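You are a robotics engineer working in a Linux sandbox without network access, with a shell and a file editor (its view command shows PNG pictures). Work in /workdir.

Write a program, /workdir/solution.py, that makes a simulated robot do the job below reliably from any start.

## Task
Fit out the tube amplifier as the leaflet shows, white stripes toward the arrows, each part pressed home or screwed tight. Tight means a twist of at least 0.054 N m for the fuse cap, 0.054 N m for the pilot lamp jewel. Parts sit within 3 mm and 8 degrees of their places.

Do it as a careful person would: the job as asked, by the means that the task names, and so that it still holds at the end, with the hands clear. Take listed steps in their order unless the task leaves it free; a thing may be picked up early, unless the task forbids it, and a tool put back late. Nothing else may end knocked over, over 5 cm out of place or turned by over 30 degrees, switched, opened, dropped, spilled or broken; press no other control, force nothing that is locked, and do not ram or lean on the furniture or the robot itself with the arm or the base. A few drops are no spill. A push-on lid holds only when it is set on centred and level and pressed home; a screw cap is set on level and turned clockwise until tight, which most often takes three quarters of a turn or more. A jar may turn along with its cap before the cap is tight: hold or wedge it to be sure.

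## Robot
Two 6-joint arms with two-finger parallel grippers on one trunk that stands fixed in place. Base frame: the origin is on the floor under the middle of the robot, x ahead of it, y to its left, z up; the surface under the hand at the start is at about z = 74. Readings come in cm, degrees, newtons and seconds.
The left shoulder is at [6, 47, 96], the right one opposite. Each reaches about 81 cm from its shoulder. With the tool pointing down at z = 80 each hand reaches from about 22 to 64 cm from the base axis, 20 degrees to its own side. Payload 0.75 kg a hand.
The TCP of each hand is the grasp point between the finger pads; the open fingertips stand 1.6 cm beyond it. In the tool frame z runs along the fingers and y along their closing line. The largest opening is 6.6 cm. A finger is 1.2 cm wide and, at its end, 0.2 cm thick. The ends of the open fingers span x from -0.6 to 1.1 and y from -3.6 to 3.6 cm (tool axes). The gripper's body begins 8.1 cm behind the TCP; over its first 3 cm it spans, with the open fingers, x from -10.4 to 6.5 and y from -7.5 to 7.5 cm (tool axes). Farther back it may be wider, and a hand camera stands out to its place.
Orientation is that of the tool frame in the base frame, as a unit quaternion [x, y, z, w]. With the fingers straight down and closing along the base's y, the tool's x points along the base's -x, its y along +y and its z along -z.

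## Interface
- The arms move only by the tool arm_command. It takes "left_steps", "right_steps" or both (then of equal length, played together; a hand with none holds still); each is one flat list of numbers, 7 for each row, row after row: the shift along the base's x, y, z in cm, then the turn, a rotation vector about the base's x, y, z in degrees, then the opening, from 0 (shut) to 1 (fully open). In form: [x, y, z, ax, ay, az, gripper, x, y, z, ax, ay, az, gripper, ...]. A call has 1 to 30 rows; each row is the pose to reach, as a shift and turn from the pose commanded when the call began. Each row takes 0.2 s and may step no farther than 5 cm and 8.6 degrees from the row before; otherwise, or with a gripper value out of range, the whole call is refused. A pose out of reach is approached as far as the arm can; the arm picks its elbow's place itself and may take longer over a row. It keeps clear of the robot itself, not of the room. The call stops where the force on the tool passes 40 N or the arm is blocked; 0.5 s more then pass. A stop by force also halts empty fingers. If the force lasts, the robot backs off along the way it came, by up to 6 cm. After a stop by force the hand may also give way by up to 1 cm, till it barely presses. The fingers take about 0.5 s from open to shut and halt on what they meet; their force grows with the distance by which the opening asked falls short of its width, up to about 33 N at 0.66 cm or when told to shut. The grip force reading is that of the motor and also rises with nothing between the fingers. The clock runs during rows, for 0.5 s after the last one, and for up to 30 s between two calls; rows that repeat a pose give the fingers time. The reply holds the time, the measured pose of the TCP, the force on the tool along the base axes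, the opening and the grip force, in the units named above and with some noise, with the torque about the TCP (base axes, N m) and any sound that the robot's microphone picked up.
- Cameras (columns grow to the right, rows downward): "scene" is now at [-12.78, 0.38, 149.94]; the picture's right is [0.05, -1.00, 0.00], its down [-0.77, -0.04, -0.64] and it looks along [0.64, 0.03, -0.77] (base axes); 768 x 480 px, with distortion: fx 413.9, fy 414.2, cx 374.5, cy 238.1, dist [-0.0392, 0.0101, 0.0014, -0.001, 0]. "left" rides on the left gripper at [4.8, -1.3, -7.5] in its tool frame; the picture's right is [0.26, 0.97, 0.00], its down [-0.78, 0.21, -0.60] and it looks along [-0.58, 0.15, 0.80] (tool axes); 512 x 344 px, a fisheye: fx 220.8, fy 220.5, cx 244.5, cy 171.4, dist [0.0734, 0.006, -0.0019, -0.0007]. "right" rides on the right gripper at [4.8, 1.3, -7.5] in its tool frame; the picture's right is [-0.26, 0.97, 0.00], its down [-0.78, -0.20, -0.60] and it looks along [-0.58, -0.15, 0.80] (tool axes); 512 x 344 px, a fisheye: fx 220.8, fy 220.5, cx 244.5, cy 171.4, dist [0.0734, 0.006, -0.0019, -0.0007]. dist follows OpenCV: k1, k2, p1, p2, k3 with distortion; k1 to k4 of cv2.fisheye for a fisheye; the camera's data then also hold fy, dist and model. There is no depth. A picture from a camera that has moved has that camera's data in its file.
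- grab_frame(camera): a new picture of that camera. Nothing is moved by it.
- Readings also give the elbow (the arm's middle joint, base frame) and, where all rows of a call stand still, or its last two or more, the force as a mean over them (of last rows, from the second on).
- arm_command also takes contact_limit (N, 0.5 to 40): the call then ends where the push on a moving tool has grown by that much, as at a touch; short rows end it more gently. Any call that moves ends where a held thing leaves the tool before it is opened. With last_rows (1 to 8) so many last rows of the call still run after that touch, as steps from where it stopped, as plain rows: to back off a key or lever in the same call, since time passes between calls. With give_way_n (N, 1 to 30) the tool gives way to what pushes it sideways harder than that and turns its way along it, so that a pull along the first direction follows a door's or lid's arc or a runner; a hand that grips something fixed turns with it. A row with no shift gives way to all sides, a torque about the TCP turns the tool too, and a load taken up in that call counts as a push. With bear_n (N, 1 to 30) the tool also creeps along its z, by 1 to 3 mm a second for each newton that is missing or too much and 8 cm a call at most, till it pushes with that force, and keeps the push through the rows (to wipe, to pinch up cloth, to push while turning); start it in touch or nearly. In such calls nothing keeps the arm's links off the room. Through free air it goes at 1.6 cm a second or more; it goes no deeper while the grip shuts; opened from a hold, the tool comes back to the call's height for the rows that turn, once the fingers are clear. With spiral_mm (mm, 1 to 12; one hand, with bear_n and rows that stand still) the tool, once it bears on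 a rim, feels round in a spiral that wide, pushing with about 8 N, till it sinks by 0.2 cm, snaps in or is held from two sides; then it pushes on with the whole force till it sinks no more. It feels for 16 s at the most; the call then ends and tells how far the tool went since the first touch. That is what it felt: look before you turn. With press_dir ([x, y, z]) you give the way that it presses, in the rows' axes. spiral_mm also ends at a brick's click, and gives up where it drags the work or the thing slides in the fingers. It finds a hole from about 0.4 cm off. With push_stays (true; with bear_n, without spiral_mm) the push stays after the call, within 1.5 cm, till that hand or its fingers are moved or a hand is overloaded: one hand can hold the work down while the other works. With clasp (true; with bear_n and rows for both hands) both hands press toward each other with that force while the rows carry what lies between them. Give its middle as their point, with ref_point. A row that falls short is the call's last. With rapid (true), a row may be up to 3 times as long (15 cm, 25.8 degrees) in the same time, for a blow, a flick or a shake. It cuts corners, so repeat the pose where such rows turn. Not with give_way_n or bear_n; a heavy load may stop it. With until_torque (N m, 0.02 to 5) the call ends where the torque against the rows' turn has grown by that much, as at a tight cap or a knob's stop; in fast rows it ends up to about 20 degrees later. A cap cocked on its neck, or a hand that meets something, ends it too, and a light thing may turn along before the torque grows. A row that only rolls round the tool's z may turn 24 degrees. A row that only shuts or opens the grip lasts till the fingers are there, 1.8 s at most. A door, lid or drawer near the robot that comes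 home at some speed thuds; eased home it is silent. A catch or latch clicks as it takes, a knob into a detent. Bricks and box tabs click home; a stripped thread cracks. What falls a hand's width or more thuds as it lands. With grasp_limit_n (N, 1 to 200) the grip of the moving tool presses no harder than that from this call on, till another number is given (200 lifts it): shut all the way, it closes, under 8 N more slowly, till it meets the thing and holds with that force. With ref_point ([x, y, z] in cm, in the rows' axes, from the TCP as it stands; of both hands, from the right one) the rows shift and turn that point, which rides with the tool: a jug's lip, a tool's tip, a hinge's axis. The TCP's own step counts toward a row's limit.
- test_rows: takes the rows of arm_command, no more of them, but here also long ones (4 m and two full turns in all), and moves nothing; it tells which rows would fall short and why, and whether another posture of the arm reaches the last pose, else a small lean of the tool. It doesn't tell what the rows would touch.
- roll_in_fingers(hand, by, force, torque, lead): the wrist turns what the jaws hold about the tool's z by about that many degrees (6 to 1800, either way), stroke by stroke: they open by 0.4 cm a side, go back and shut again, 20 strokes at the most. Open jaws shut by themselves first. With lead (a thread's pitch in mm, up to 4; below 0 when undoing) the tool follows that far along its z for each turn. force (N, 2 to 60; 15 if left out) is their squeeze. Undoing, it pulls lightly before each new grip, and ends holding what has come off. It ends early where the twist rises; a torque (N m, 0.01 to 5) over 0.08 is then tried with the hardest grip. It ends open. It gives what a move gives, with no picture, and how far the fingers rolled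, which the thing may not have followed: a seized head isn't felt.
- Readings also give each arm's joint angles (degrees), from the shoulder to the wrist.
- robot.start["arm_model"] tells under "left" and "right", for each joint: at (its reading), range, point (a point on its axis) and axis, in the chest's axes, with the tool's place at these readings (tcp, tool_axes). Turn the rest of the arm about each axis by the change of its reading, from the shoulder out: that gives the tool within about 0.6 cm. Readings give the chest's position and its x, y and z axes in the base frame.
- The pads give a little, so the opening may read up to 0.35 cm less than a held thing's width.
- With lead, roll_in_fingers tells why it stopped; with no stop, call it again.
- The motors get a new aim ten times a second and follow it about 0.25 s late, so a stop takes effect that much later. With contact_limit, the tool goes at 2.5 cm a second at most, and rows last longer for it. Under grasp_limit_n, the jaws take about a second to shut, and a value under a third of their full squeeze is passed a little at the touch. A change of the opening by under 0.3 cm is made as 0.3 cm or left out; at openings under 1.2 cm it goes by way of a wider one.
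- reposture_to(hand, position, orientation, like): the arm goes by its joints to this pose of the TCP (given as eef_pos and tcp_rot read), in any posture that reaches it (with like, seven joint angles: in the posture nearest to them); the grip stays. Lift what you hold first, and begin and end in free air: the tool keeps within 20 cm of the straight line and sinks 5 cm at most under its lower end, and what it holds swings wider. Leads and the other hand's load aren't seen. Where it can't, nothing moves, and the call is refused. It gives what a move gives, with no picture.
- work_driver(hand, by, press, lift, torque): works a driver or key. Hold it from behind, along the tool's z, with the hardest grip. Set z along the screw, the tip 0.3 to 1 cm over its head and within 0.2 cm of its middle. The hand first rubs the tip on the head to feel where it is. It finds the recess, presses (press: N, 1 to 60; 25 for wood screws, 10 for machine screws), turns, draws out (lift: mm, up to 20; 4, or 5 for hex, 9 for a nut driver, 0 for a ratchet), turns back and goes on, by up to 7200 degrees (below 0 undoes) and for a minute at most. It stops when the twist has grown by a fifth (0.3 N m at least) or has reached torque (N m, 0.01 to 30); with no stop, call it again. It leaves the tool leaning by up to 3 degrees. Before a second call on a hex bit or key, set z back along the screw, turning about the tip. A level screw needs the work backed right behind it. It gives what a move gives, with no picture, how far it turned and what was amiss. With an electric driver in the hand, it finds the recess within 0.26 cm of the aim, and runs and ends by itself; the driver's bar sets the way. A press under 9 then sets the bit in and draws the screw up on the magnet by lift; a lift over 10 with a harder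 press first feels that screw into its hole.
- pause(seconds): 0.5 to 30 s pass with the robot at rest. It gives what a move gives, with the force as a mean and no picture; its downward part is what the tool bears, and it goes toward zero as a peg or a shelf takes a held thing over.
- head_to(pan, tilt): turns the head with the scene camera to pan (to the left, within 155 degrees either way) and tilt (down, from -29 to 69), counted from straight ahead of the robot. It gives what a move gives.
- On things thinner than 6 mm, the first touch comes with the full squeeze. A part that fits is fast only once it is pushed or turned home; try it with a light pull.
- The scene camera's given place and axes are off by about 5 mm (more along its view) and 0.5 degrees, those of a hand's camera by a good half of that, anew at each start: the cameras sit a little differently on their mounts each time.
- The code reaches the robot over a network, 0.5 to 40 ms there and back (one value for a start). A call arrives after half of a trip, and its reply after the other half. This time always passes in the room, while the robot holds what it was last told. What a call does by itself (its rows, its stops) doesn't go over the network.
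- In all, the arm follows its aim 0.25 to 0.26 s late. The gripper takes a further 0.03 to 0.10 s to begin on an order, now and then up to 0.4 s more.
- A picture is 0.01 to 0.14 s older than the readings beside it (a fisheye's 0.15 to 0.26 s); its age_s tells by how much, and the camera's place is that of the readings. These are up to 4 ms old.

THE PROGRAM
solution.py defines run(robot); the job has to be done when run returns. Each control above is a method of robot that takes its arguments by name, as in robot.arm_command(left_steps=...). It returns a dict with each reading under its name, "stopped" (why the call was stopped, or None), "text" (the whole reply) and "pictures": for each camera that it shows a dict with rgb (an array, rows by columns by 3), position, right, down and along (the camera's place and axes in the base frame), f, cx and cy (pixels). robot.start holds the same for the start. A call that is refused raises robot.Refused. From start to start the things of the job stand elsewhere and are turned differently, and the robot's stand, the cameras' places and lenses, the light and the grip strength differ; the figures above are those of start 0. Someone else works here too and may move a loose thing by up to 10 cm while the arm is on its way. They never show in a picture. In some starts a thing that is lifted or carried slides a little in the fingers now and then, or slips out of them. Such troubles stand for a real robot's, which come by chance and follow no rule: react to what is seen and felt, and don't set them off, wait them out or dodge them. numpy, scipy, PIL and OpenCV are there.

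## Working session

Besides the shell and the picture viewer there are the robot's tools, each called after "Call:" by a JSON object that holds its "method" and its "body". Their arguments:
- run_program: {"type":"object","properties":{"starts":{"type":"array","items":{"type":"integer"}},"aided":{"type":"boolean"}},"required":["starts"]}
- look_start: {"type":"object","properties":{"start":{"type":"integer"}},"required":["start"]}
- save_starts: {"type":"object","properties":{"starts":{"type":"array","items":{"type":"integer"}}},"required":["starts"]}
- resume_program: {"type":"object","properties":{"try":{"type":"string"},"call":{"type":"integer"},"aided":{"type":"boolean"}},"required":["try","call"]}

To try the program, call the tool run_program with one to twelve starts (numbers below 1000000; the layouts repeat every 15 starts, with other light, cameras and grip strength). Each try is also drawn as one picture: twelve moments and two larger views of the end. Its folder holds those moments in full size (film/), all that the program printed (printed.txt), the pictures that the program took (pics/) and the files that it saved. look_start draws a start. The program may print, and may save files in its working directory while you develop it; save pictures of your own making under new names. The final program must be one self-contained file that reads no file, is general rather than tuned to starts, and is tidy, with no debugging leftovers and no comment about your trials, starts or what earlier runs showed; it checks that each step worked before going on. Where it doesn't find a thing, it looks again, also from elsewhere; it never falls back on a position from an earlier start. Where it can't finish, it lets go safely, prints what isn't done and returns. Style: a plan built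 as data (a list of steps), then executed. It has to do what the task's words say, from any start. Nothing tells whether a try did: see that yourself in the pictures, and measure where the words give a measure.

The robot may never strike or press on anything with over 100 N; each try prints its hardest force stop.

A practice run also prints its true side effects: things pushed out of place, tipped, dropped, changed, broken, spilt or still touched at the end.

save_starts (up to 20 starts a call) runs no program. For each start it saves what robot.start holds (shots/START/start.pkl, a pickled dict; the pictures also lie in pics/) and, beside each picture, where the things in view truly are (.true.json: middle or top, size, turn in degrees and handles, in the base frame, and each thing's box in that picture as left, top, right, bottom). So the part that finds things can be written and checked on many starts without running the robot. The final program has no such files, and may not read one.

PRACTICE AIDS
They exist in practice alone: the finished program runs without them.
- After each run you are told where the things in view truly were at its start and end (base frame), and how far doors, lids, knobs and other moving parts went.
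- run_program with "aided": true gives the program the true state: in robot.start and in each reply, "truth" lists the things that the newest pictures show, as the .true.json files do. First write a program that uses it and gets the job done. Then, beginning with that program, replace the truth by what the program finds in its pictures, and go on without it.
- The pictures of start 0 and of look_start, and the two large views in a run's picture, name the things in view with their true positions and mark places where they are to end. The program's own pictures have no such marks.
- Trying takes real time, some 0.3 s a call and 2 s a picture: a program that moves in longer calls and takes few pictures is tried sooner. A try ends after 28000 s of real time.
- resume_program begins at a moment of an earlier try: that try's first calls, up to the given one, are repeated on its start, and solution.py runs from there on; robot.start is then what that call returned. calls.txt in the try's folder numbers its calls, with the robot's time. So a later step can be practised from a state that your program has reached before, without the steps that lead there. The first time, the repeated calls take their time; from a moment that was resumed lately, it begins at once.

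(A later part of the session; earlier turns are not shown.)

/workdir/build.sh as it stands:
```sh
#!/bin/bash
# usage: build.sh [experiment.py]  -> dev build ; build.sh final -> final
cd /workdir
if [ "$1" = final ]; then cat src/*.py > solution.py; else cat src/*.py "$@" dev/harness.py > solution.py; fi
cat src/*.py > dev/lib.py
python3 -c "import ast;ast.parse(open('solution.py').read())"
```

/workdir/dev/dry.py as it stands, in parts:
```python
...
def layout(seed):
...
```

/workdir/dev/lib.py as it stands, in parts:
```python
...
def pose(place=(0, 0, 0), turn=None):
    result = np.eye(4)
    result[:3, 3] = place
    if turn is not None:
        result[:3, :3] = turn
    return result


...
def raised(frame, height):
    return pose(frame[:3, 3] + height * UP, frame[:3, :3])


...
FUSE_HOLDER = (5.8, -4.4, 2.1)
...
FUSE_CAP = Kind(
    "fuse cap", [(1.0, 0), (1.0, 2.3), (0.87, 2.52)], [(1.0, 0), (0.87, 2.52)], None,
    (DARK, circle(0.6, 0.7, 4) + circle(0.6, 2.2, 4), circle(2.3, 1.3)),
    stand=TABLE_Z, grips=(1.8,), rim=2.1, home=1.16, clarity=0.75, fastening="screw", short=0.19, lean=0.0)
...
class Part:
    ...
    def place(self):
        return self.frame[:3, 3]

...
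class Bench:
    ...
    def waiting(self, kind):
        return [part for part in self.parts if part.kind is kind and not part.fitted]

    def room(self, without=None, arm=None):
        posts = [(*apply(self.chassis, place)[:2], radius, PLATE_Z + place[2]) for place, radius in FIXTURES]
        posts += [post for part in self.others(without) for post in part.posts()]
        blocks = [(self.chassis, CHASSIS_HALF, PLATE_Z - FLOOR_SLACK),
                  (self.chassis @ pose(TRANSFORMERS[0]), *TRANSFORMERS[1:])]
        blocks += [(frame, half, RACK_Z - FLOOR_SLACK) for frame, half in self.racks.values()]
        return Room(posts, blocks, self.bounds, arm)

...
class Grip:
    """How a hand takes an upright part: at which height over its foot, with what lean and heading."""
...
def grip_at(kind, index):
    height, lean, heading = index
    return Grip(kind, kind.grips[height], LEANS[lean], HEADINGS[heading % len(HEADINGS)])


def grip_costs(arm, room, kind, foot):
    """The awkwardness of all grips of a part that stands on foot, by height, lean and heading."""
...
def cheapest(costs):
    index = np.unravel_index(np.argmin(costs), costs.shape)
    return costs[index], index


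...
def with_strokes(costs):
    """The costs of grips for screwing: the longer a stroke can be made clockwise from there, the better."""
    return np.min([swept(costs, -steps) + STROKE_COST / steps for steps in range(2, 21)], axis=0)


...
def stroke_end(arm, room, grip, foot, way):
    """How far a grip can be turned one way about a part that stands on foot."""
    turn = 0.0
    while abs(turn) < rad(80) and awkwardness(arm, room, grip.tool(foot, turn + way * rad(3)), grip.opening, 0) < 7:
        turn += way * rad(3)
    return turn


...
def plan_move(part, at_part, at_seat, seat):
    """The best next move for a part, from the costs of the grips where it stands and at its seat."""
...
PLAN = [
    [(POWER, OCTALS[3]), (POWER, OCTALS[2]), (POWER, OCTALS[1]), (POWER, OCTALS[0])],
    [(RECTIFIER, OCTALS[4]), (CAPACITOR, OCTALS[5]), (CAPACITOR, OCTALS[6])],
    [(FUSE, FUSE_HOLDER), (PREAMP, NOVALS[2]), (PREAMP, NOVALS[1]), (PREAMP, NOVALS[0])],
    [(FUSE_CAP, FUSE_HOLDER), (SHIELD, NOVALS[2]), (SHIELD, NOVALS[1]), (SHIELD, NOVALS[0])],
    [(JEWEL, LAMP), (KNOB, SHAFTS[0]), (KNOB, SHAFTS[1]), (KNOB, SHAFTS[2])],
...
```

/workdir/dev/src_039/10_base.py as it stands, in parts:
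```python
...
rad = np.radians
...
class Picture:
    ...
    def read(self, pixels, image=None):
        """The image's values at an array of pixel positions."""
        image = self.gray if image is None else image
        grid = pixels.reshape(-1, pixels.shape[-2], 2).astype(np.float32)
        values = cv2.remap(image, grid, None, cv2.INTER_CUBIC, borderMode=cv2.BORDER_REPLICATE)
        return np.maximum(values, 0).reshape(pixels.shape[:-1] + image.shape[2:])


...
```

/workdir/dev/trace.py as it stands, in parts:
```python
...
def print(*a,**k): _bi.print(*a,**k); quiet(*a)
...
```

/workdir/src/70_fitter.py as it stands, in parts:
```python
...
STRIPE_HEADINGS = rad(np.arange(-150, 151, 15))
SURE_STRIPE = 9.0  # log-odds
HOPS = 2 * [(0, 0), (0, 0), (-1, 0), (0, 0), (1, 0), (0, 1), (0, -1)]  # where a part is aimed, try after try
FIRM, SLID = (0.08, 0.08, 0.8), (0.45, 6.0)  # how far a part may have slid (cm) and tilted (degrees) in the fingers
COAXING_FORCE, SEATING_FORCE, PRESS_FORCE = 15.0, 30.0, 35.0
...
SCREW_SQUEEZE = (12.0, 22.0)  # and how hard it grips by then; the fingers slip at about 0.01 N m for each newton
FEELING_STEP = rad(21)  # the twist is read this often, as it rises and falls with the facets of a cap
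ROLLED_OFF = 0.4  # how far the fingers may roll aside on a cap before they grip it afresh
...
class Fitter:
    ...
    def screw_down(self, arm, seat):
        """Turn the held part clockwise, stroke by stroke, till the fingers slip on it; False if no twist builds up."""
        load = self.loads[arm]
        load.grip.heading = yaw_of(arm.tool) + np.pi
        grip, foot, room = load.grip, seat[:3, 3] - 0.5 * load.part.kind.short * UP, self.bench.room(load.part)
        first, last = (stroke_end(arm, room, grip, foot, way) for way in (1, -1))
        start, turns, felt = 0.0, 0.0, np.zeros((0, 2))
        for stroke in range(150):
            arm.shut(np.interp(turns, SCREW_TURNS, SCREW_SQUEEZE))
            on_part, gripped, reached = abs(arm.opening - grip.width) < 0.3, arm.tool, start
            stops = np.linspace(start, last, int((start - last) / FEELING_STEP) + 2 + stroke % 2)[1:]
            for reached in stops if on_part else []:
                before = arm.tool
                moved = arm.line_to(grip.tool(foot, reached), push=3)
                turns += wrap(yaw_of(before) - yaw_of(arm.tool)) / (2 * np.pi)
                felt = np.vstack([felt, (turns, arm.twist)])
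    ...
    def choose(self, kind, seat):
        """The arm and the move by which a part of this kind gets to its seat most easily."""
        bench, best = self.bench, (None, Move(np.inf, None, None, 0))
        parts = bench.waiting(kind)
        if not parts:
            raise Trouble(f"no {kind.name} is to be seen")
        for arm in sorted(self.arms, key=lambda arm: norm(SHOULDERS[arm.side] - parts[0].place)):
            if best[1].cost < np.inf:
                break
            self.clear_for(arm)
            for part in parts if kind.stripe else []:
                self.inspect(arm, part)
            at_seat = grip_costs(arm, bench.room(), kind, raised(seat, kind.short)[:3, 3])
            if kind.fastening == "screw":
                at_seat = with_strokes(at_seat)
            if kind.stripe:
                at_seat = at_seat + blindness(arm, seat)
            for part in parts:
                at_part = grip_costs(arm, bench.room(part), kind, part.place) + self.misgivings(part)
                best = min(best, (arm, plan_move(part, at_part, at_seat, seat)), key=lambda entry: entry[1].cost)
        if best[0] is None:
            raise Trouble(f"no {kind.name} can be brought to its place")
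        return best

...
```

```bash
cd /workdir && pkill -f dry.py; cat > dev/t67.py <<'E'
from dry import *
for seed in (0,1,5,10,13,15,34,35,37,41,46,50,51):
    F=layout(seed); b=F.bench
    for st in PLAN[:3]:
        for kind,spot in st:
            p=b.waiting(kind)[0]; p.frame=b.chassis@pose([*spot[:2],kind.home]); p.fitted=True
    part=b.waiting(FUSE_CAP)[0]; seat=b.chassis@pose([*FUSE_HOLDER[:2],FUSE_CAP.home]); out=[]
    for arm in F.arms:
        raw=grip_costs(arm,b.room(),FUSE_CAP,raised(seat,FUSE_CAP.short)[:3,3]); at_seat=with_strokes(raw)
        m=plan_move(part,grip_costs(arm,b.room(part),FUSE_CAP,part.place),at_seat,seat)
        def stroke(g):
            foot=seat[:3,3]; return np.degrees(stroke_end(arm,b.room(part),g,foot,1)-stroke_end(arm,b.room(part),g,foot,-1))
        g=Grip(FUSE_CAP,m.grip.height,m.grip.lean,m.grip.heading+m.turn); c,i=cheapest(at_seat); g2=grip_at(FUSE_CAP,i)
        out.append('| %s cost %.1f lean %.0f stroke %.0f ; free: %.1f lean %.0f stroke %.0f'%(arm.side,m.cost,np.degrees(g.lean),stroke(g),c,np.degrees(g2.lean),stroke(g2)))
    print(seed,b.chassis[:2,3].round(),part.place[:2].round(),*out)
E
cd dev && python3 t67.py
```

```text
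0 [49.  5.] [ 50. -23.] | left cost inf lean -12 stroke 0 ; free: 5.5 lean 18 stroke 69 | right cost 10.7 lean 24 stroke 30 ; free: 10.2 lean 24 stroke 30
1 [58.  3.] [ 48. -20.] | left cost inf lean -12 stroke 0 ; free: 8.6 lean 42 stroke 45 | right cost 15.1 lean 54 stroke 30 ; free: 12.5 lean 60 stroke 30
5 [54. 11.] [ 49. -16.] | left cost inf lean -12 stroke 0 ; free: 5.6 lean 18 stroke 69 | right cost 25.3 lean 60 stroke 18 ; free: 19.1 lean 66 stroke 18
10 [48. 10.] [ 49. -14.] | left cost inf lean -12 stroke 0 ; free: 5.6 lean 18 stroke 66 | right cost 10.2 lean 30 stroke 36 ; free: 9.4 lean 30 stroke 36
13 [49. 11.] [ 43. -17.] | left cost inf lean -12 stroke 0 ; free: 5.5 lean 18 stroke 66 | right cost 11.5 lean 30 stroke 30 ; free: 10.5 lean 42 stroke 36
15 [56.  6.] [ 38. -15.] | left cost 9.3 lean 36 stroke 48 ; free: 7.6 lean 24 stroke 48 | right cost 15.3 lean 48 stroke 27 ; free: 12.9 lean 60 stroke 33
34 [58.  1.] [ 43. -25.] | left cost inf lean -12 stroke 0 ; free: 9.2 lean 42 stroke 39 | right cost 13.4 lean 36 stroke 30 ; free: 11.5 lean 48 stroke 33
35 [56.  9.] [ 40. -12.] | left cost 8.0 lean 30 stroke 54 ; free: 5.8 lean 18 stroke 66 | right cost 26.5 lean 54 stroke 12 ; free: 20.1 lean 66 stroke 18
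37 [54.  6.] [ 39. -20.] | left cost inf lean -12 stroke 0 ; free: 5.9 lean 18 stroke 66 | right cost 17.5 lean 42 stroke 21 ; free: 15.1 lean 60 stroke 24
41 [56. 10.] [ 50. -18.] | left cost inf lean -12 stroke 0 ; free: 5.5 lean 18 stroke 69 | right cost 27.7 lean 54 stroke 12 ; free: 24.2 lean 60 stroke 15
46 [46.  9.] [ 44. -14.] | left cost inf lean -12 stroke 0 ; free: 5.4 lean 18 stroke 66 | right cost 13.1 lean 30 stroke 24 ; free: 12.4 lean 30 stroke 24
50 [57.  8.] [ 41. -17.] | left cost 13.5 lean 48 stroke 45 ; free: 8.3 lean 24 stroke 45 | right cost 15.1 lean 48 stroke 27 ; free: 13.4 lean 48 stroke 27
51 [49. 10.] [ 44. -22.] | left cost inf lean -12 stroke 0 ; free: 5.5 lean 18 stroke 69 | right cost 16.9 lean 36 stroke 18 ; free: 15.5 lean 60 stroke 27
```

```bash
cd /workdir && python3 - <<'E'
p='src/70_fitter.py'
s=open(p).read()
s=s.replace("for stroke in range(150):","for stroke in range(MOST_STROKES):")
s=s.replace("FEELING_STEP = rad(21)","MOST_STROKES = 240\nFEELING_STEP = rad(21)")
s=s.replace("            if best[1].cost < np.inf:\n                break","            if best[1].cost < FAIR_COST:\n                break")
s=s.replace("SURE_STRIPE = 9.0  # log-odds\n","SURE_STRIPE = 9.0  # log-odds\nFAIR_COST = 20.0  # if the nearer arm's best move costs more, the other arm is considered as well\n")
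open(p,'w').write(s)
E
./build.sh final; cd dev; timeout 200 python3 dry.py x 35 41 5 | cut -c1-200; cd ..; cat src/10_base.py; sed -n 60,200p src/20_chassis.py
```

```text
35  c [56.  9.] -99 r [64. 42.] -126 r [ 56. -27.] -85 ['fus stroke 54 lean 30', 'jew stroke 129 lean 12'] 19s
41  c [56. 10.] -100 r [62. 47.] -101 r [ 62. -22.] -99 ['fus stroke 12 lean 54', 'jew stroke 135 lean 12'] 18s
5  c [54. 11.] -97 r [57. 49.] -61 r [ 66. -23.] -90 ['fus stroke 18 lean 60', 'jew stroke 132 lean 12'] 23s
"""Fit out the tube amplifier as its leaflet shows.

Lengths are in cm, angles in radians unless a name says otherwise. Poses are 4 x 4 matrices.
"""
import itertools
import re
from copy import copy
from dataclasses import dataclass, field, replace

import cv2
import numpy as np
from scipy.ndimage import gaussian_filter, maximum_filter1d
from scipy.optimize import least_squares
from scipy.spatial import cKDTree
from scipy.spatial.transform import Rotation

rad = np.radians
norm = np.linalg.norm
UP = np.array([0.0, 0.0, 1.0])


class Trouble(Exception):
    """A step did not work out."""


# ---------------------------------------------------------------- geometry

def rot_z(angle):
    c, s = np.cos(angle), np.sin(angle)
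    return np.array([[c, -s, 0.0], [s, c, 0.0], [0.0, 0.0, 1.0]])


def rot_y(angle):
    c, s = np.cos(angle), np.sin(angle)
    return np.array([[c, 0.0, s], [0.0, 1.0, 0.0], [-s, 0.0, c]])


def rot_vec(vector):
    return cv2.Rodrigues(np.array(vector, float))[0]


def vec_of(matrix):
    return Rotation.from_matrix(matrix).as_rotvec()


def pose(place=(0, 0, 0), turn=None):
    result = np.eye(4)
    result[:3, 3] = place
    if turn is not None:
        result[:3, :3] = turn
    return result


def inverse(frame):
    return pose(-frame[:3, :3].T @ frame[:3, 3], frame[:3, :3].T)


def apply(frame, points):
    return np.asarray(points, float) @ frame[:3, :3].T + frame[:3, 3]


def nudged(frame, step):
    """The frame shifted by step[:3] and turned about its own origin by step[3:]."""
    return pose(frame[:3, 3] + step[:3], rot_vec(step[3:]) @ frame[:3, :3])


def difference(frame, origin):
    """The step that nudges origin into frame."""
    return np.r_[frame[:3, 3] - origin[:3, 3], vec_of(frame[:3, :3] @ origin[:3, :3].T)]


def raised(frame, height):
    return pose(frame[:3, 3] + height * UP, frame[:3, :3])


def wrap(angle):
    return (angle + np.pi) % (2 * np.pi) - np.pi


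def yaw_of(frame):
    return np.arctan2(frame[1, 0], frame[0, 0])


def tool_pose(place, heading, lean=0.0):
    """Fingers down, their tips swung out by lean toward heading; they close across the heading."""
    return pose(place, rot_z(heading) @ rot_y(np.pi - lean))


# ---------------------------------------------------------------- pictures

class Picture:
    """A camera's picture, with the best known pose of that camera (x right, y down, z along)."""

    def __init__(self, data):
        self.rgb = np.asarray(data["rgb"], np.float32)
        self.gray = self.rgb.mean(axis=2)
        self.focal = np.array([data["f"], data.get("fy", data["f"])])
        self.centre = np.array([data["cx"], data["cy"]])
        self.dist = np.array(data.get("dist", np.zeros(5)), float)
        self.fisheye = data.get("model") == "fisheye"
        axes = np.array([data["right"], data["down"], data["along"]], float).T
        self.pose = pose(data["position"], Rotation.from_matrix(axes).as_matrix())
        self.hands = []

    def carried_to(self, tool):
        """This picture of a hand's camera, posed as if the hand had taken it with the tool there."""
        picture = copy(self)
        picture.pose, picture.hands = tool @ inverse(self.tool) @ self.pose, [(tool, self.opening)]
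        return picture

    def project(self, points, camera=None):
        camera = self.pose if camera is None else camera
        local = (np.asarray(points, float) - camera[:3, 3]) @ camera[:3, :3]
        k = self.dist
        if self.fisheye:
            radius = np.maximum(np.hypot(local[..., 0], local[..., 1]), 1e-9)
            angle = np.arctan2(radius, local[..., 2])
            a2 = np.minimum(angle * angle, 2.5)
            bent = angle * (1 + a2 * (k[0] + a2 * (k[1] + a2 * (k[2] + a2 * k[3]))))
            return local[..., :2] * (bent / radius)[..., None] * self.focal + self.centre
        depth = np.maximum(local[..., 2], 1e-3)
        x, y = local[..., 0] / depth, local[..., 1] / depth
        r2 = np.minimum(x * x + y * y, 4.0)
        radial = 1 + r2 * (k[0] + r2 * (k[1] + r2 * k[4]))
        bent = np.stack([x * radial + 2 * k[2] * x * y + k[3] * (r2 + 2 * x * x),
                         y * radial + 2 * k[3] * x * y + k[2] * (r2 + 2 * y * y)], -1)
        return bent * self.focal + self.centre

    def inside(self, pixels, margin=2):
        height, width = self.gray.shape
        u, v = pixels[..., 0], pixels[..., 1]
        within = (u > margin) & (u < width - 1 - margin) & (v > margin) & (v < height - 1 - margin)
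        if self.fisheye:
            within &= np.hypot(u - width / 2, v - height / 2) < 0.485 * width
        return within

    def ray(self, pixel):
        """The direction in which a pixel looks."""
        if self.fisheye:
            bent = (np.asarray(pixel) - self.centre) / self.focal
            angles = np.linspace(0, 1.5, 300)
            angle = np.interp(norm(bent), angles * np.polyval([*self.dist[3::-1], 1], angles ** 2), angles)
            return self.pose[:3, :3] @ np.r_[np.sin(angle) * bent / norm(bent), np.cos(angle)]
        flat = cv2.undistortPoints((np.array([[pixel]], float) - self.centre) / self.focal, np.eye(3), self.dist)
        return self.pose[:3, :3] @ np.r_[flat.ravel(), 1] / norm(np.r_[flat.ravel(), 1])

    def point_at(self, pixel, height):
        """The point at this height that a pixel shows."""
        ray = self.ray(pixel)
        return self.pose[:3, 3] + ray * (height - self.pose[2, 3]) / ray[2]

    def read(self, pixels, image=None):
        """The image's values at an array of pixel positions."""
        image = self.gray if image is None else image
        grid = pixels.reshape(-1, pixels.shape[-2], 2).astype(np.float32)
        values = cv2.remap(image, grid, None, cv2.INTER_CUBIC, borderMode=cv2.BORDER_REPLICATE)
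        return np.maximum(values, 0).reshape(pixels.shape[:-1] + image.shape[2:])


def summit(scores):
    """Where a score map peaks, as (column, row) from its middle, and how high; None at its border."""
    row, col = np.unravel_index(np.argmax(scores), scores.shape)
    if not (0 < row < scores.shape[0] - 1 and 0 < col < scores.shape[1] - 1):
        return None, 0.0
    fine = [(a - c) / (2 * (a - 2 * b + c) - 1e-9)
            for a, b, c in (scores[row, col - 1:col + 2], scores[row - 1:row + 2, col])]
    return np.array([col, row]) + fine - (np.array(scores.shape[::-1]) - 1) / 2, scores[row, col]


    return cv2.matchTemplate(patch, pattern, cv2.TM_CCOEFF_NORMED)


def slide_onto_marks(picture, camera, window):
    """The camera pose shifted level so that the large marks fit best."""
    votes = np.zeros((2 * round(window * MARK_SCALE) + 1,) * 2, np.float32)
    for kind, place in MARKS:
        scores = match_mark(picture, camera, kind, place, window) if kind in ("octal", "arrow") else None
        if scores is not None:
            slack = np.ones((1 + 2 * round(1.6 * window),) * 2)
            votes += cv2.dilate(np.clip(scores - 0.6, 0, 1), slack) * (2 if kind == "octal" else 1)
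    shift, _ = summit(cv2.GaussianBlur(votes, (0, 0), 3))
    return camera if shift is None else nudged(camera, np.r_[-shift / MARK_SCALE, 0, 0, 0, 0])


@dataclass
class Fix:
    """A camera's pose in the chassis frame, as the marks in one picture give it."""
    camera: np.ndarray
    information: np.ndarray
    marks: int


def fix_on_chassis(picture, guess, spread, turn_spread, search=0.0, others=()):
    """Locate a camera by the marks on the chassis, from a guess that is good to about the spreads."""
    camera = slide_onto_marks(picture, guess, search) if search else guess
    guess = camera
    hidden = hidden_by(picture, apply(picture.pose @ inverse(guess), [place for _, place in MARKS]), others)
    prior = np.r_[[1 / spread] * 3, [1 / turn_spread] * 3]
    for window in (0.9, 0.5, 0.3, 0.25) if turn_spread > rad(1) else (0.4, 0.25):
        places, pixels, large = [], [], 0
        for kind, place in itertools.compress(MARKS, ~hidden):
            if kind in ("noval", "dot") and window > 0.4:
                continue
            scores = match_mark(picture, camera, kind, place, window)
            shift, score = (None, 0) if scores is None else summit(scores)
            if score > (0.8 if kind == "dot" else 0.77):
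                places.append(place)
                pixels.append(picture.project(place + np.r_[shift / MARK_SCALE, 0], camera))
                large += kind != "dot"
        if len(places) < 4 or large < 2:
            return None

        def misfit(step):
            seen = picture.project(places, nudged(guess, step)) - pixels
            return np.r_[seen.ravel() / 0.25, step * prior]

        fit = least_squares(misfit, difference(camera, guess), loss="soft_l1", x_scale=1 / prior)
        camera = nudged(guess, fit.x)
    good = norm(fit.fun[:-6].reshape(-1, 2), axis=1) < 3
    if good.sum() < max(4, 0.6 * len(good)):
        return None
    return Fix(camera, fit.jac.T @ fit.jac, int(good.sum()))


def plan_view(picture, height, corner, size, step):
    """The picture as it lies on a level plane; rows run along x, columns along y."""
    x, y = np.meshgrid(*[corner[i] + step * np.arange(round(size[i] / step)) for i in (0, 1)], indexing="ij")
    return picture.read(picture.project(np.stack([x, y, height + 0 * x], -1)), picture.rgb)


def find_chassis(picture):
    """The fix of a scene picture on the chassis, found by the pattern of its white sockets; None if unseen."""
    corner, step = np.array([20.0, -45.0]), 0.25
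    light = np.log(plan_view(picture, PLATE_Z + 1.3, corner, (70, 90), step).min(axis=2) + 15)
    blobs = np.clip(cv2.GaussianBlur(light, (0, 0), 0.8 / step) - cv2.GaussianBlur(light, (0, 0), 2 / step), -1, 0.3)
    frame, score = best_placing([(blobs, place) for place in OCTALS + NOVALS], corner, step, rad(np.arange(0, 360, 2)))
    if score < 0.12:
        return None
    return fix_on_chassis(picture, inverse(raised(frame, PLATE_Z)) @ picture.pose, 0.7, rad(1.1))


def level_chassis(picture, fix):
    """The chassis pose that a picture's fix gives, as it stands level on the table."""
    found = picture.pose @ inverse(fix.camera)
    return pose([*picture.point_at(picture.project(found[:3, 3]), PLATE_Z)[:2], PLATE_Z], rot_z(yaw_of(found)))


def best_placing(members, corner, step, yaws):
    """The level pose at which a pattern of places, each with its own score map, has the best mean score."""
    best = (None, -np.inf)
    for yaw in yaws:
        total = 0
        for scores, place in members:
            rows, columns = rot_z(yaw)[:2, :2] @ place[:2] / step
            total = total + cv2.warpAffine(scores, np.array([[1, 0, -columns], [0, 1, -rows]]), scores.shape[::-1])
        peak = np.unravel_index(np.argmax(total), total.shape)
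        if total[peak] / len(members) > best[1]:
            best = pose([*(corner + step * np.array(peak)), 0], rot_z(yaw)), total[peak] / len(members)
    return best
```

```bash
cd /workdir && sed -n 110,346p src/25_parts.py
```

```text
def probe_map(picture, probe, stand, corner, size, step):
    """How well a probe stands out at each place of a level grid; rows run along x, columns along y."""
    weights, on, beside = probe
    shade = cv2.GaussianBlur(np.log(picture.rgb + 12) @ np.array(weights, np.float32), (0, 0), 0.6)
    x, y = np.meshgrid(*[corner[i] + step * np.arange(round(size[i] / step)) for i in (0, 1)], indexing="ij")
    places = np.stack([x, y, stand + 0 * x], -1)
    away = (places - picture.pose[:3, 3]) * [1, 1, 0]
    away /= norm(away, axis=-1, keepdims=True) + 1e-9
    across = np.cross(away, UP)
    pixels = [picture.project(places + a * across + b * away + c * UP) for a, b, c in on + beside]
    values = np.array([picture.read(where, shade + 20) for where in pixels])
    scores = values[:len(on)].mean(axis=0) - np.sort(values[len(on):], axis=0)[-2]
    return np.where(picture.inside(pixels[0], 4), scores, -1).astype(np.float32)


def peaks(scores, corner, step, least, apart=2.2):
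    """The places where a score map peaks over least, best first."""
    scores, found = scores.copy(), []
    while scores.max() > least and len(found) < 30:
        row, col = np.unravel_index(np.argmax(scores), scores.shape)
        found.append((corner + step * np.array([row, col]), scores[row, col]))
        cv2.circle(scores, (int(col), int(row)), round(apart / step), -9, -1)
    return found


def within(outline, points, margin=0.0):
    """Which points lie inside the body of revolution with this outline."""
    radii, heights = np.array(outline).T
    radius = np.interp(points[..., 2], heights + 1e-6 * np.arange(len(heights)), radii, left=-9, right=-9)
    return np.hypot(points[..., 0], points[..., 1]) < radius + margin


def edges_of(kind, eye, length=0.55):
    """Short pieces of a part's edges as seen from eye (in the part's frame): an array of 4 points each."""
    bearing, away = np.arctan2(eye[1], eye[0]), np.hypot(eye[0], eye[1])
    inner = (np.arange(4) + 0.5) / 4

    def arc(radius, height, start, end):
        count = max(1, round((end - start) * max(radius, 0.53) / length))
        angle = bearing + start + (end - start) * (np.arange(count)[:, None] + inner) / count
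        return list(np.stack([radius * np.cos(angle), radius * np.sin(angle), height + 0 * angle], -1))

    pieces, before = [piece for ring in kind.rings for piece in arc(*ring, 0, 2 * np.pi)], None
    for (r0, z0), (r1, z1) in zip(kind.hull, kind.hull[1:]):
        cosine = (r0 + (r1 - r0) / (z1 - z0 + 1e-6) * (eye[2] - z0)) / away
        graze = np.arccos(np.clip(cosine, -1, 1))
        if before is not None and graze > before + 0.3 and (r0, z0) not in kind.rings:
            pieces += arc(r0, z0, before, graze) + arc(r0, z0, -graze, -before)
        if abs(cosine) < 0.95 and z1 - z0 > 0.2:
            count = max(1, round((z1 - z0) / (1.5 * length)))
            share = (np.arange(count)[:, None] + inner) / count
            radius, height = r0 + share * (r1 - r0), z0 + share * (z1 - z0)
            for angle in (bearing - graze, bearing + graze):
                pieces += list(np.stack([radius * np.cos(angle), radius * np.sin(angle), height], -1))
        before = graze
    pieces = np.array(pieces)
    ends = pieces[:, [0, 3]]
    sight = (eye - ends) / norm(eye - ends, axis=-1, keepdims=True)
    rays = ends[:, :, None] + sight[:, :, None] * (0.1 * np.arange(1, 13) ** 1.7)[:, None]
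    hidden = np.any([within(solid, rays, -0.03) for solid in kind.solids or [kind.hull]], axis=(0, 2, 3))
    return pieces[~hidden & (pieces[:, 0, 2] >= kind.rings[0][1])]


FINGER_SECTIONS = [(1.6, -0.15, 0.85, 0.0, 0.2), (0.0, -0.8, 1.2, 0.1, 1.0), (-2.0, -1.6, 1.7, 0.3, 1.7),
                   (-4.0, -2.4, 2.1, 0.55, 2.4), (-5.7, -3.0, 2.5, 0.75, 2.8)]


def finger_points(opening):
    """The corners of each of the two fingers in the tool frame; a section lists z and the spans in x and y."""
    one = np.array([(x, opening / 2 + y, z) for z, x0, x1, y0, y1 in FINGER_SECTIONS
                    for x in (x0, x1) for y in (y0, y1)])
    return one, one * [1, -1, 1]


def behind_fingers(picture, points, tool, opening):
    """Which points may be hidden by the fingers of a hand."""
    pixels, hidden = picture.project(points), np.zeros(points.shape[:-1], bool)
    for finger in finger_points(opening):
        corners = apply(tool, finger)
        mask = np.zeros(picture.gray.shape, np.uint8)
        shape = cv2.convexHull(np.clip(picture.project(corners), -2000, 2000).round().astype(np.int32))
        cv2.fillConvexPoly(mask, shape, 1)
        cv2.polylines(mask, [shape], True, 1, 3)
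        columns, rows = np.clip(np.round(pixels), 0, np.array(mask.shape[::-1]) - 1).astype(int).T
        nearest = norm(corners - picture.pose[:3, 3], axis=1).min()
        hidden |= (mask[rows, columns].T > 0) & (norm(points - picture.pose[:3, 3], axis=-1) > nearest)
    return hidden


EDGE_STEP = 0.5


def edge_evidence(picture, pieces, reach, tint=None):
    """For pieces of edge: the normals in the picture, and how likely an edge is at each offset along them."""
    pixels = picture.project(pieces)
    along = pixels[:, -1] - pixels[:, 0]
    normals = along[:, ::-1] * [1, -1] / (norm(along, axis=1, keepdims=True) + 1e-9)
    offsets = EDGE_STEP * np.arange(-round(reach / EDGE_STEP) - 3, round(reach / EDGE_STEP) + 4)
    colours = picture.read(pixels[:, :, None] + normals[:, None, None] * offsets[:, None], picture.rgb).mean(axis=1)
    if tint:
        colours = colours @ np.array(tint)[:, None]
    slope = norm(colours[:, 4:] - colours[:, :-4], axis=2)
    before, here, after = slope[:, :-2], slope[:, 1:-1], slope[:, 2:]
    peak = (here > before) & (here >= after)
    place = offsets[3:-3] + EDGE_STEP * np.where(peak, (before - after) / (2 * (before - 2 * here + after) - 1e-6), 0)
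    strength = np.where(peak, here ** 2 / (here ** 2 + 14.0 ** 2), 0)
    return normals, place, strength


def fit_part(kind, guess, pictures, freedom, others=(), floor=0.0):
    """Fit a part's edges to pictures. freedom lists the steps (6 numbers each) by which the guess may be off.

    Tells the pose, and how well the edges fit (0 to 1).
    """
    if kind.hole and floor == RACK_Z:
        kind = replace(kind, rings=kind.rings + [(kind.hole, floor - kind.stand + 0.01)])
    freedom, amounts = np.array(freedom, float), np.zeros(len(freedom))
    random = np.random.default_rng(0)
    for stage in range(3):
        frame, effects, places, strengths = nudged(guess, amounts @ freedom), [], [], []
        for picture in pictures:
            local = edges_of(kind, apply(inverse(frame), picture.pose[:3, 3]))
            pieces = apply(frame, local)
            seen = (picture.inside(picture.project(pieces), 3) & (pieces[..., 2] > floor)
                    & ~hidden_by(picture, pieces, others))
            local, pieces = local[seen.all(axis=1)], pieces[seen.all(axis=1)]
            if len(pieces) >= 4:
                middles = local.mean(axis=1)
                moves = np.array([picture.project(apply(nudged(frame, 0.01 * step), middles))
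                                  - picture.project(apply(frame, middles)) for step in freedom]) / 0.01
                reach = 2.5 * norm(moves, axis=(0, 2)).max() + 2 if stage == 0 else 3
                normals, place, strength = edge_evidence(picture, pieces, min(reach, 40), kind.tint)
                effects.append(np.sum(moves * normals, axis=2).T)
                places.append(place), strengths.append(strength)
        if not effects:
            return guess, 0.0
        width = max(place.shape[1] for place in places)
        place, strength = (np.vstack([np.pad(a, ((0, 0), (0, width - a.shape[1]))) for a in arrays])
                           for arrays in (places, strengths))
        shift, change = np.vstack(effects), np.zeros(len(freedom))
        if stage == 0:
            change = best_of_many(shift, place, strength, random)
        for blur in (1.0, 0.8, 0.6, 0.6):
            misses = place - (shift @ change)[:, None]
            shares = strength * np.exp(-0.5 * (misses / blur) ** 2)
            weights = shares.sum(axis=1) / (shares.sum(axis=1) + 0.15) / 0.6 ** 2
            pull = np.sum(shares * misses, axis=1) / (shares.sum(axis=1) + 1e-9)
            information = (shift.T * weights) @ shift + np.eye(len(freedom))
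            change += np.linalg.solve(information, shift.T @ (weights * pull) - amounts - change)
        amounts += change
    return nudged(guess, amounts @ freedom), shares.max(axis=1).mean()


def best_of_many(shift, place, strength, random):
    """The sizes of the steps at which most edge pieces meet an edge, by ever finer random search."""
    offsets = np.arange(-45, 45.1, EDGE_STEP)
    trials, scatter = np.zeros((1, shift.shape[1])), np.eye(shift.shape[1]) * 1.2
    order = np.argsort(-strength, axis=1)[:, :16]
    place, strength = np.take_along_axis(place, order, 1), np.take_along_axis(strength, order, 1)
    coarse = max(1.0, 0.2 * np.median(norm(shift, axis=1)))
    for blur in np.geomspace(coarse, 0.7, 4):
        likely = np.max(strength[..., None] * np.exp(-0.5 * ((place[..., None] - offsets) / blur) ** 2), axis=1)
        trials = np.vstack([trials, trials[random.integers(len(trials), size=2500)]
                            + random.normal(size=(2500, len(scatter))) @ scatter.T])
        index = np.clip(np.round((trials @ shift.T - offsets[0]) / EDGE_STEP), 0, len(offsets) - 1).astype(int)
        scores = likely[np.arange(len(shift)), index].sum(axis=1) - 0.4 * np.sum(trials ** 2, axis=1)
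        trials = trials[np.argsort(-scores)[:40]]
        scatter = np.linalg.cholesky(np.linalg.inv(shift.T @ shift / len(shift) / (0.5 * blur) ** 2
                                                   + 6 * np.eye(len(scatter))))
    return trials[0]


def shifts(*spreads):
    """The freedom to shift along x, y and z, as far as spreads are given."""
    return [spread * axis for spread, axis in zip(spreads, np.eye(6))]


def tilts(foot, *turns):
    """The freedom to turn by these vectors about a point from which the part's foot is so far off."""
    return [np.r_[np.cross(turn, foot), turn] for turn in turns]


STRIPE_WIDTH = 0.41
STRIPE_WEIGHTS = np.array([7.4, -10.3, -2.4, 2.7, 1.3, -3.6])  # log-odds for each of the signs


def stripe_signs(kind, frame, picture, others):
    """What speaks for and against the stripe at each degree round a part, counted from -y; 0 where unseen."""
    radius, low, high = kind.stripe
    angles, heights = np.meshgrid(rad(np.arange(-90, 270)), np.r_[low - 0.4, np.linspace(low, high, 12), high + 0.35])
    points = apply(frame, np.stack([radius * np.cos(angles), radius * np.sin(angles), heights], -1))
    pixels, eye = picture.project(points), apply(inverse(frame), picture.pose[:3, 3])
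    seen = (picture.inside(pixels) & ~hidden_by(picture, points, others))[1:-1]
    sight = eye[:2] - radius * np.c_[np.cos(angles[0]), np.sin(angles[0])]
    facing = np.interp(abs(wrap(np.arctan2(sight[:, 1], sight[:, 0]) - angles[0])), rad([48, 64]), [1, 0])
    whole = np.log(picture.read(pixels, picture.rgb) + 12)
    shade, half = whole[1:-1], np.degrees(STRIPE_WIDTH / 2 / radius)

    def at(values, *shares):
        return np.array([np.roll(values, -round(share * half), axis=1) for share in shares])

    rows = at(seen, -1.3, 0, 1.3).all(axis=0)

    def mean(values):
        return np.einsum("srd...,rd->d...", values, rows / np.maximum(rows.sum(axis=0), 1)) / len(values)

    def unlike(colours, scale):
        return 1 - scale ** 2 / (np.sum((colours - paint) ** 2, axis=-1) + scale ** 2)

    across, along = (np.sum((step * gaussian_filter(shade, (0.8, half / 8, 0), order, mode="nearest")) ** 2, axis=-1)
                     for order, step in (((0, 1, 0), half), ((1, 0, 0), 5.5 * STRIPE_WIDTH / (high - low))))
    total = across + along + 0.09 ** 2
    paint = mean(at(shade, -0.55, 0, 0.55))
    rises = [np.mean(paint - mean(at(shade, share)), axis=-1) for share in (-1.5, 1.5)]
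    signs = [2 * mean(at(across / total, -1, 1)), mean(at((across + along) / total, -0.4, 0, 0.4)),
             mean(unlike(at(shade, -0.55, 0, 0.55), 0.08)),
             2 * unlike(at(whole[[0, -1]], -0.5, 0, 0.5), 0.1).mean(axis=(0, 1)),
             np.tanh(np.minimum(*rises) / 0.6), np.ones(360)]
    return np.array(signs).T * (facing * (rows.sum(axis=0) >= 5))[:, None]


def hidden_by(picture, points, others):
    """Which points may be hidden by fingers or by other parts."""
    hidden = np.zeros(points.shape[:-1], bool)
    for tool, opening in picture.hands:
        hidden |= behind_fingers(picture, points, tool, opening)
    for other in others:
        local, eye = apply(inverse(other.frame), points), apply(inverse(other.frame), picture.pose[:3, 3])
        way = eye - local
        share = -np.sum(local[..., :2] * way[..., :2], axis=-1) / np.sum(way[..., :2] ** 2, axis=-1)
        for slack in np.array([-0.7, 0, 0.7]) * other.kind.radius / np.hypot(eye[0], eye[1]):
            hidden |= within(other.kind.hull, local + np.clip(share + slack, 0, 1)[..., None] * way, 0.1)
    return hidden
```

```bash
cd /workdir && ./build.sh final && rm -rf dev/src_040 && cp -r src dev/src_040 && cp solution.py dev/solution_040.py && wc solution.py && md5sum solution.py && awk 'length>120' solution.py | wc -l && grep -n "truth\|open(\|pickle\|import os" solution.py
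```

```text
 1936 11911 96159 solution.py
03a94ee5324f3abb291e46ca688f217c  solution.py
0
```

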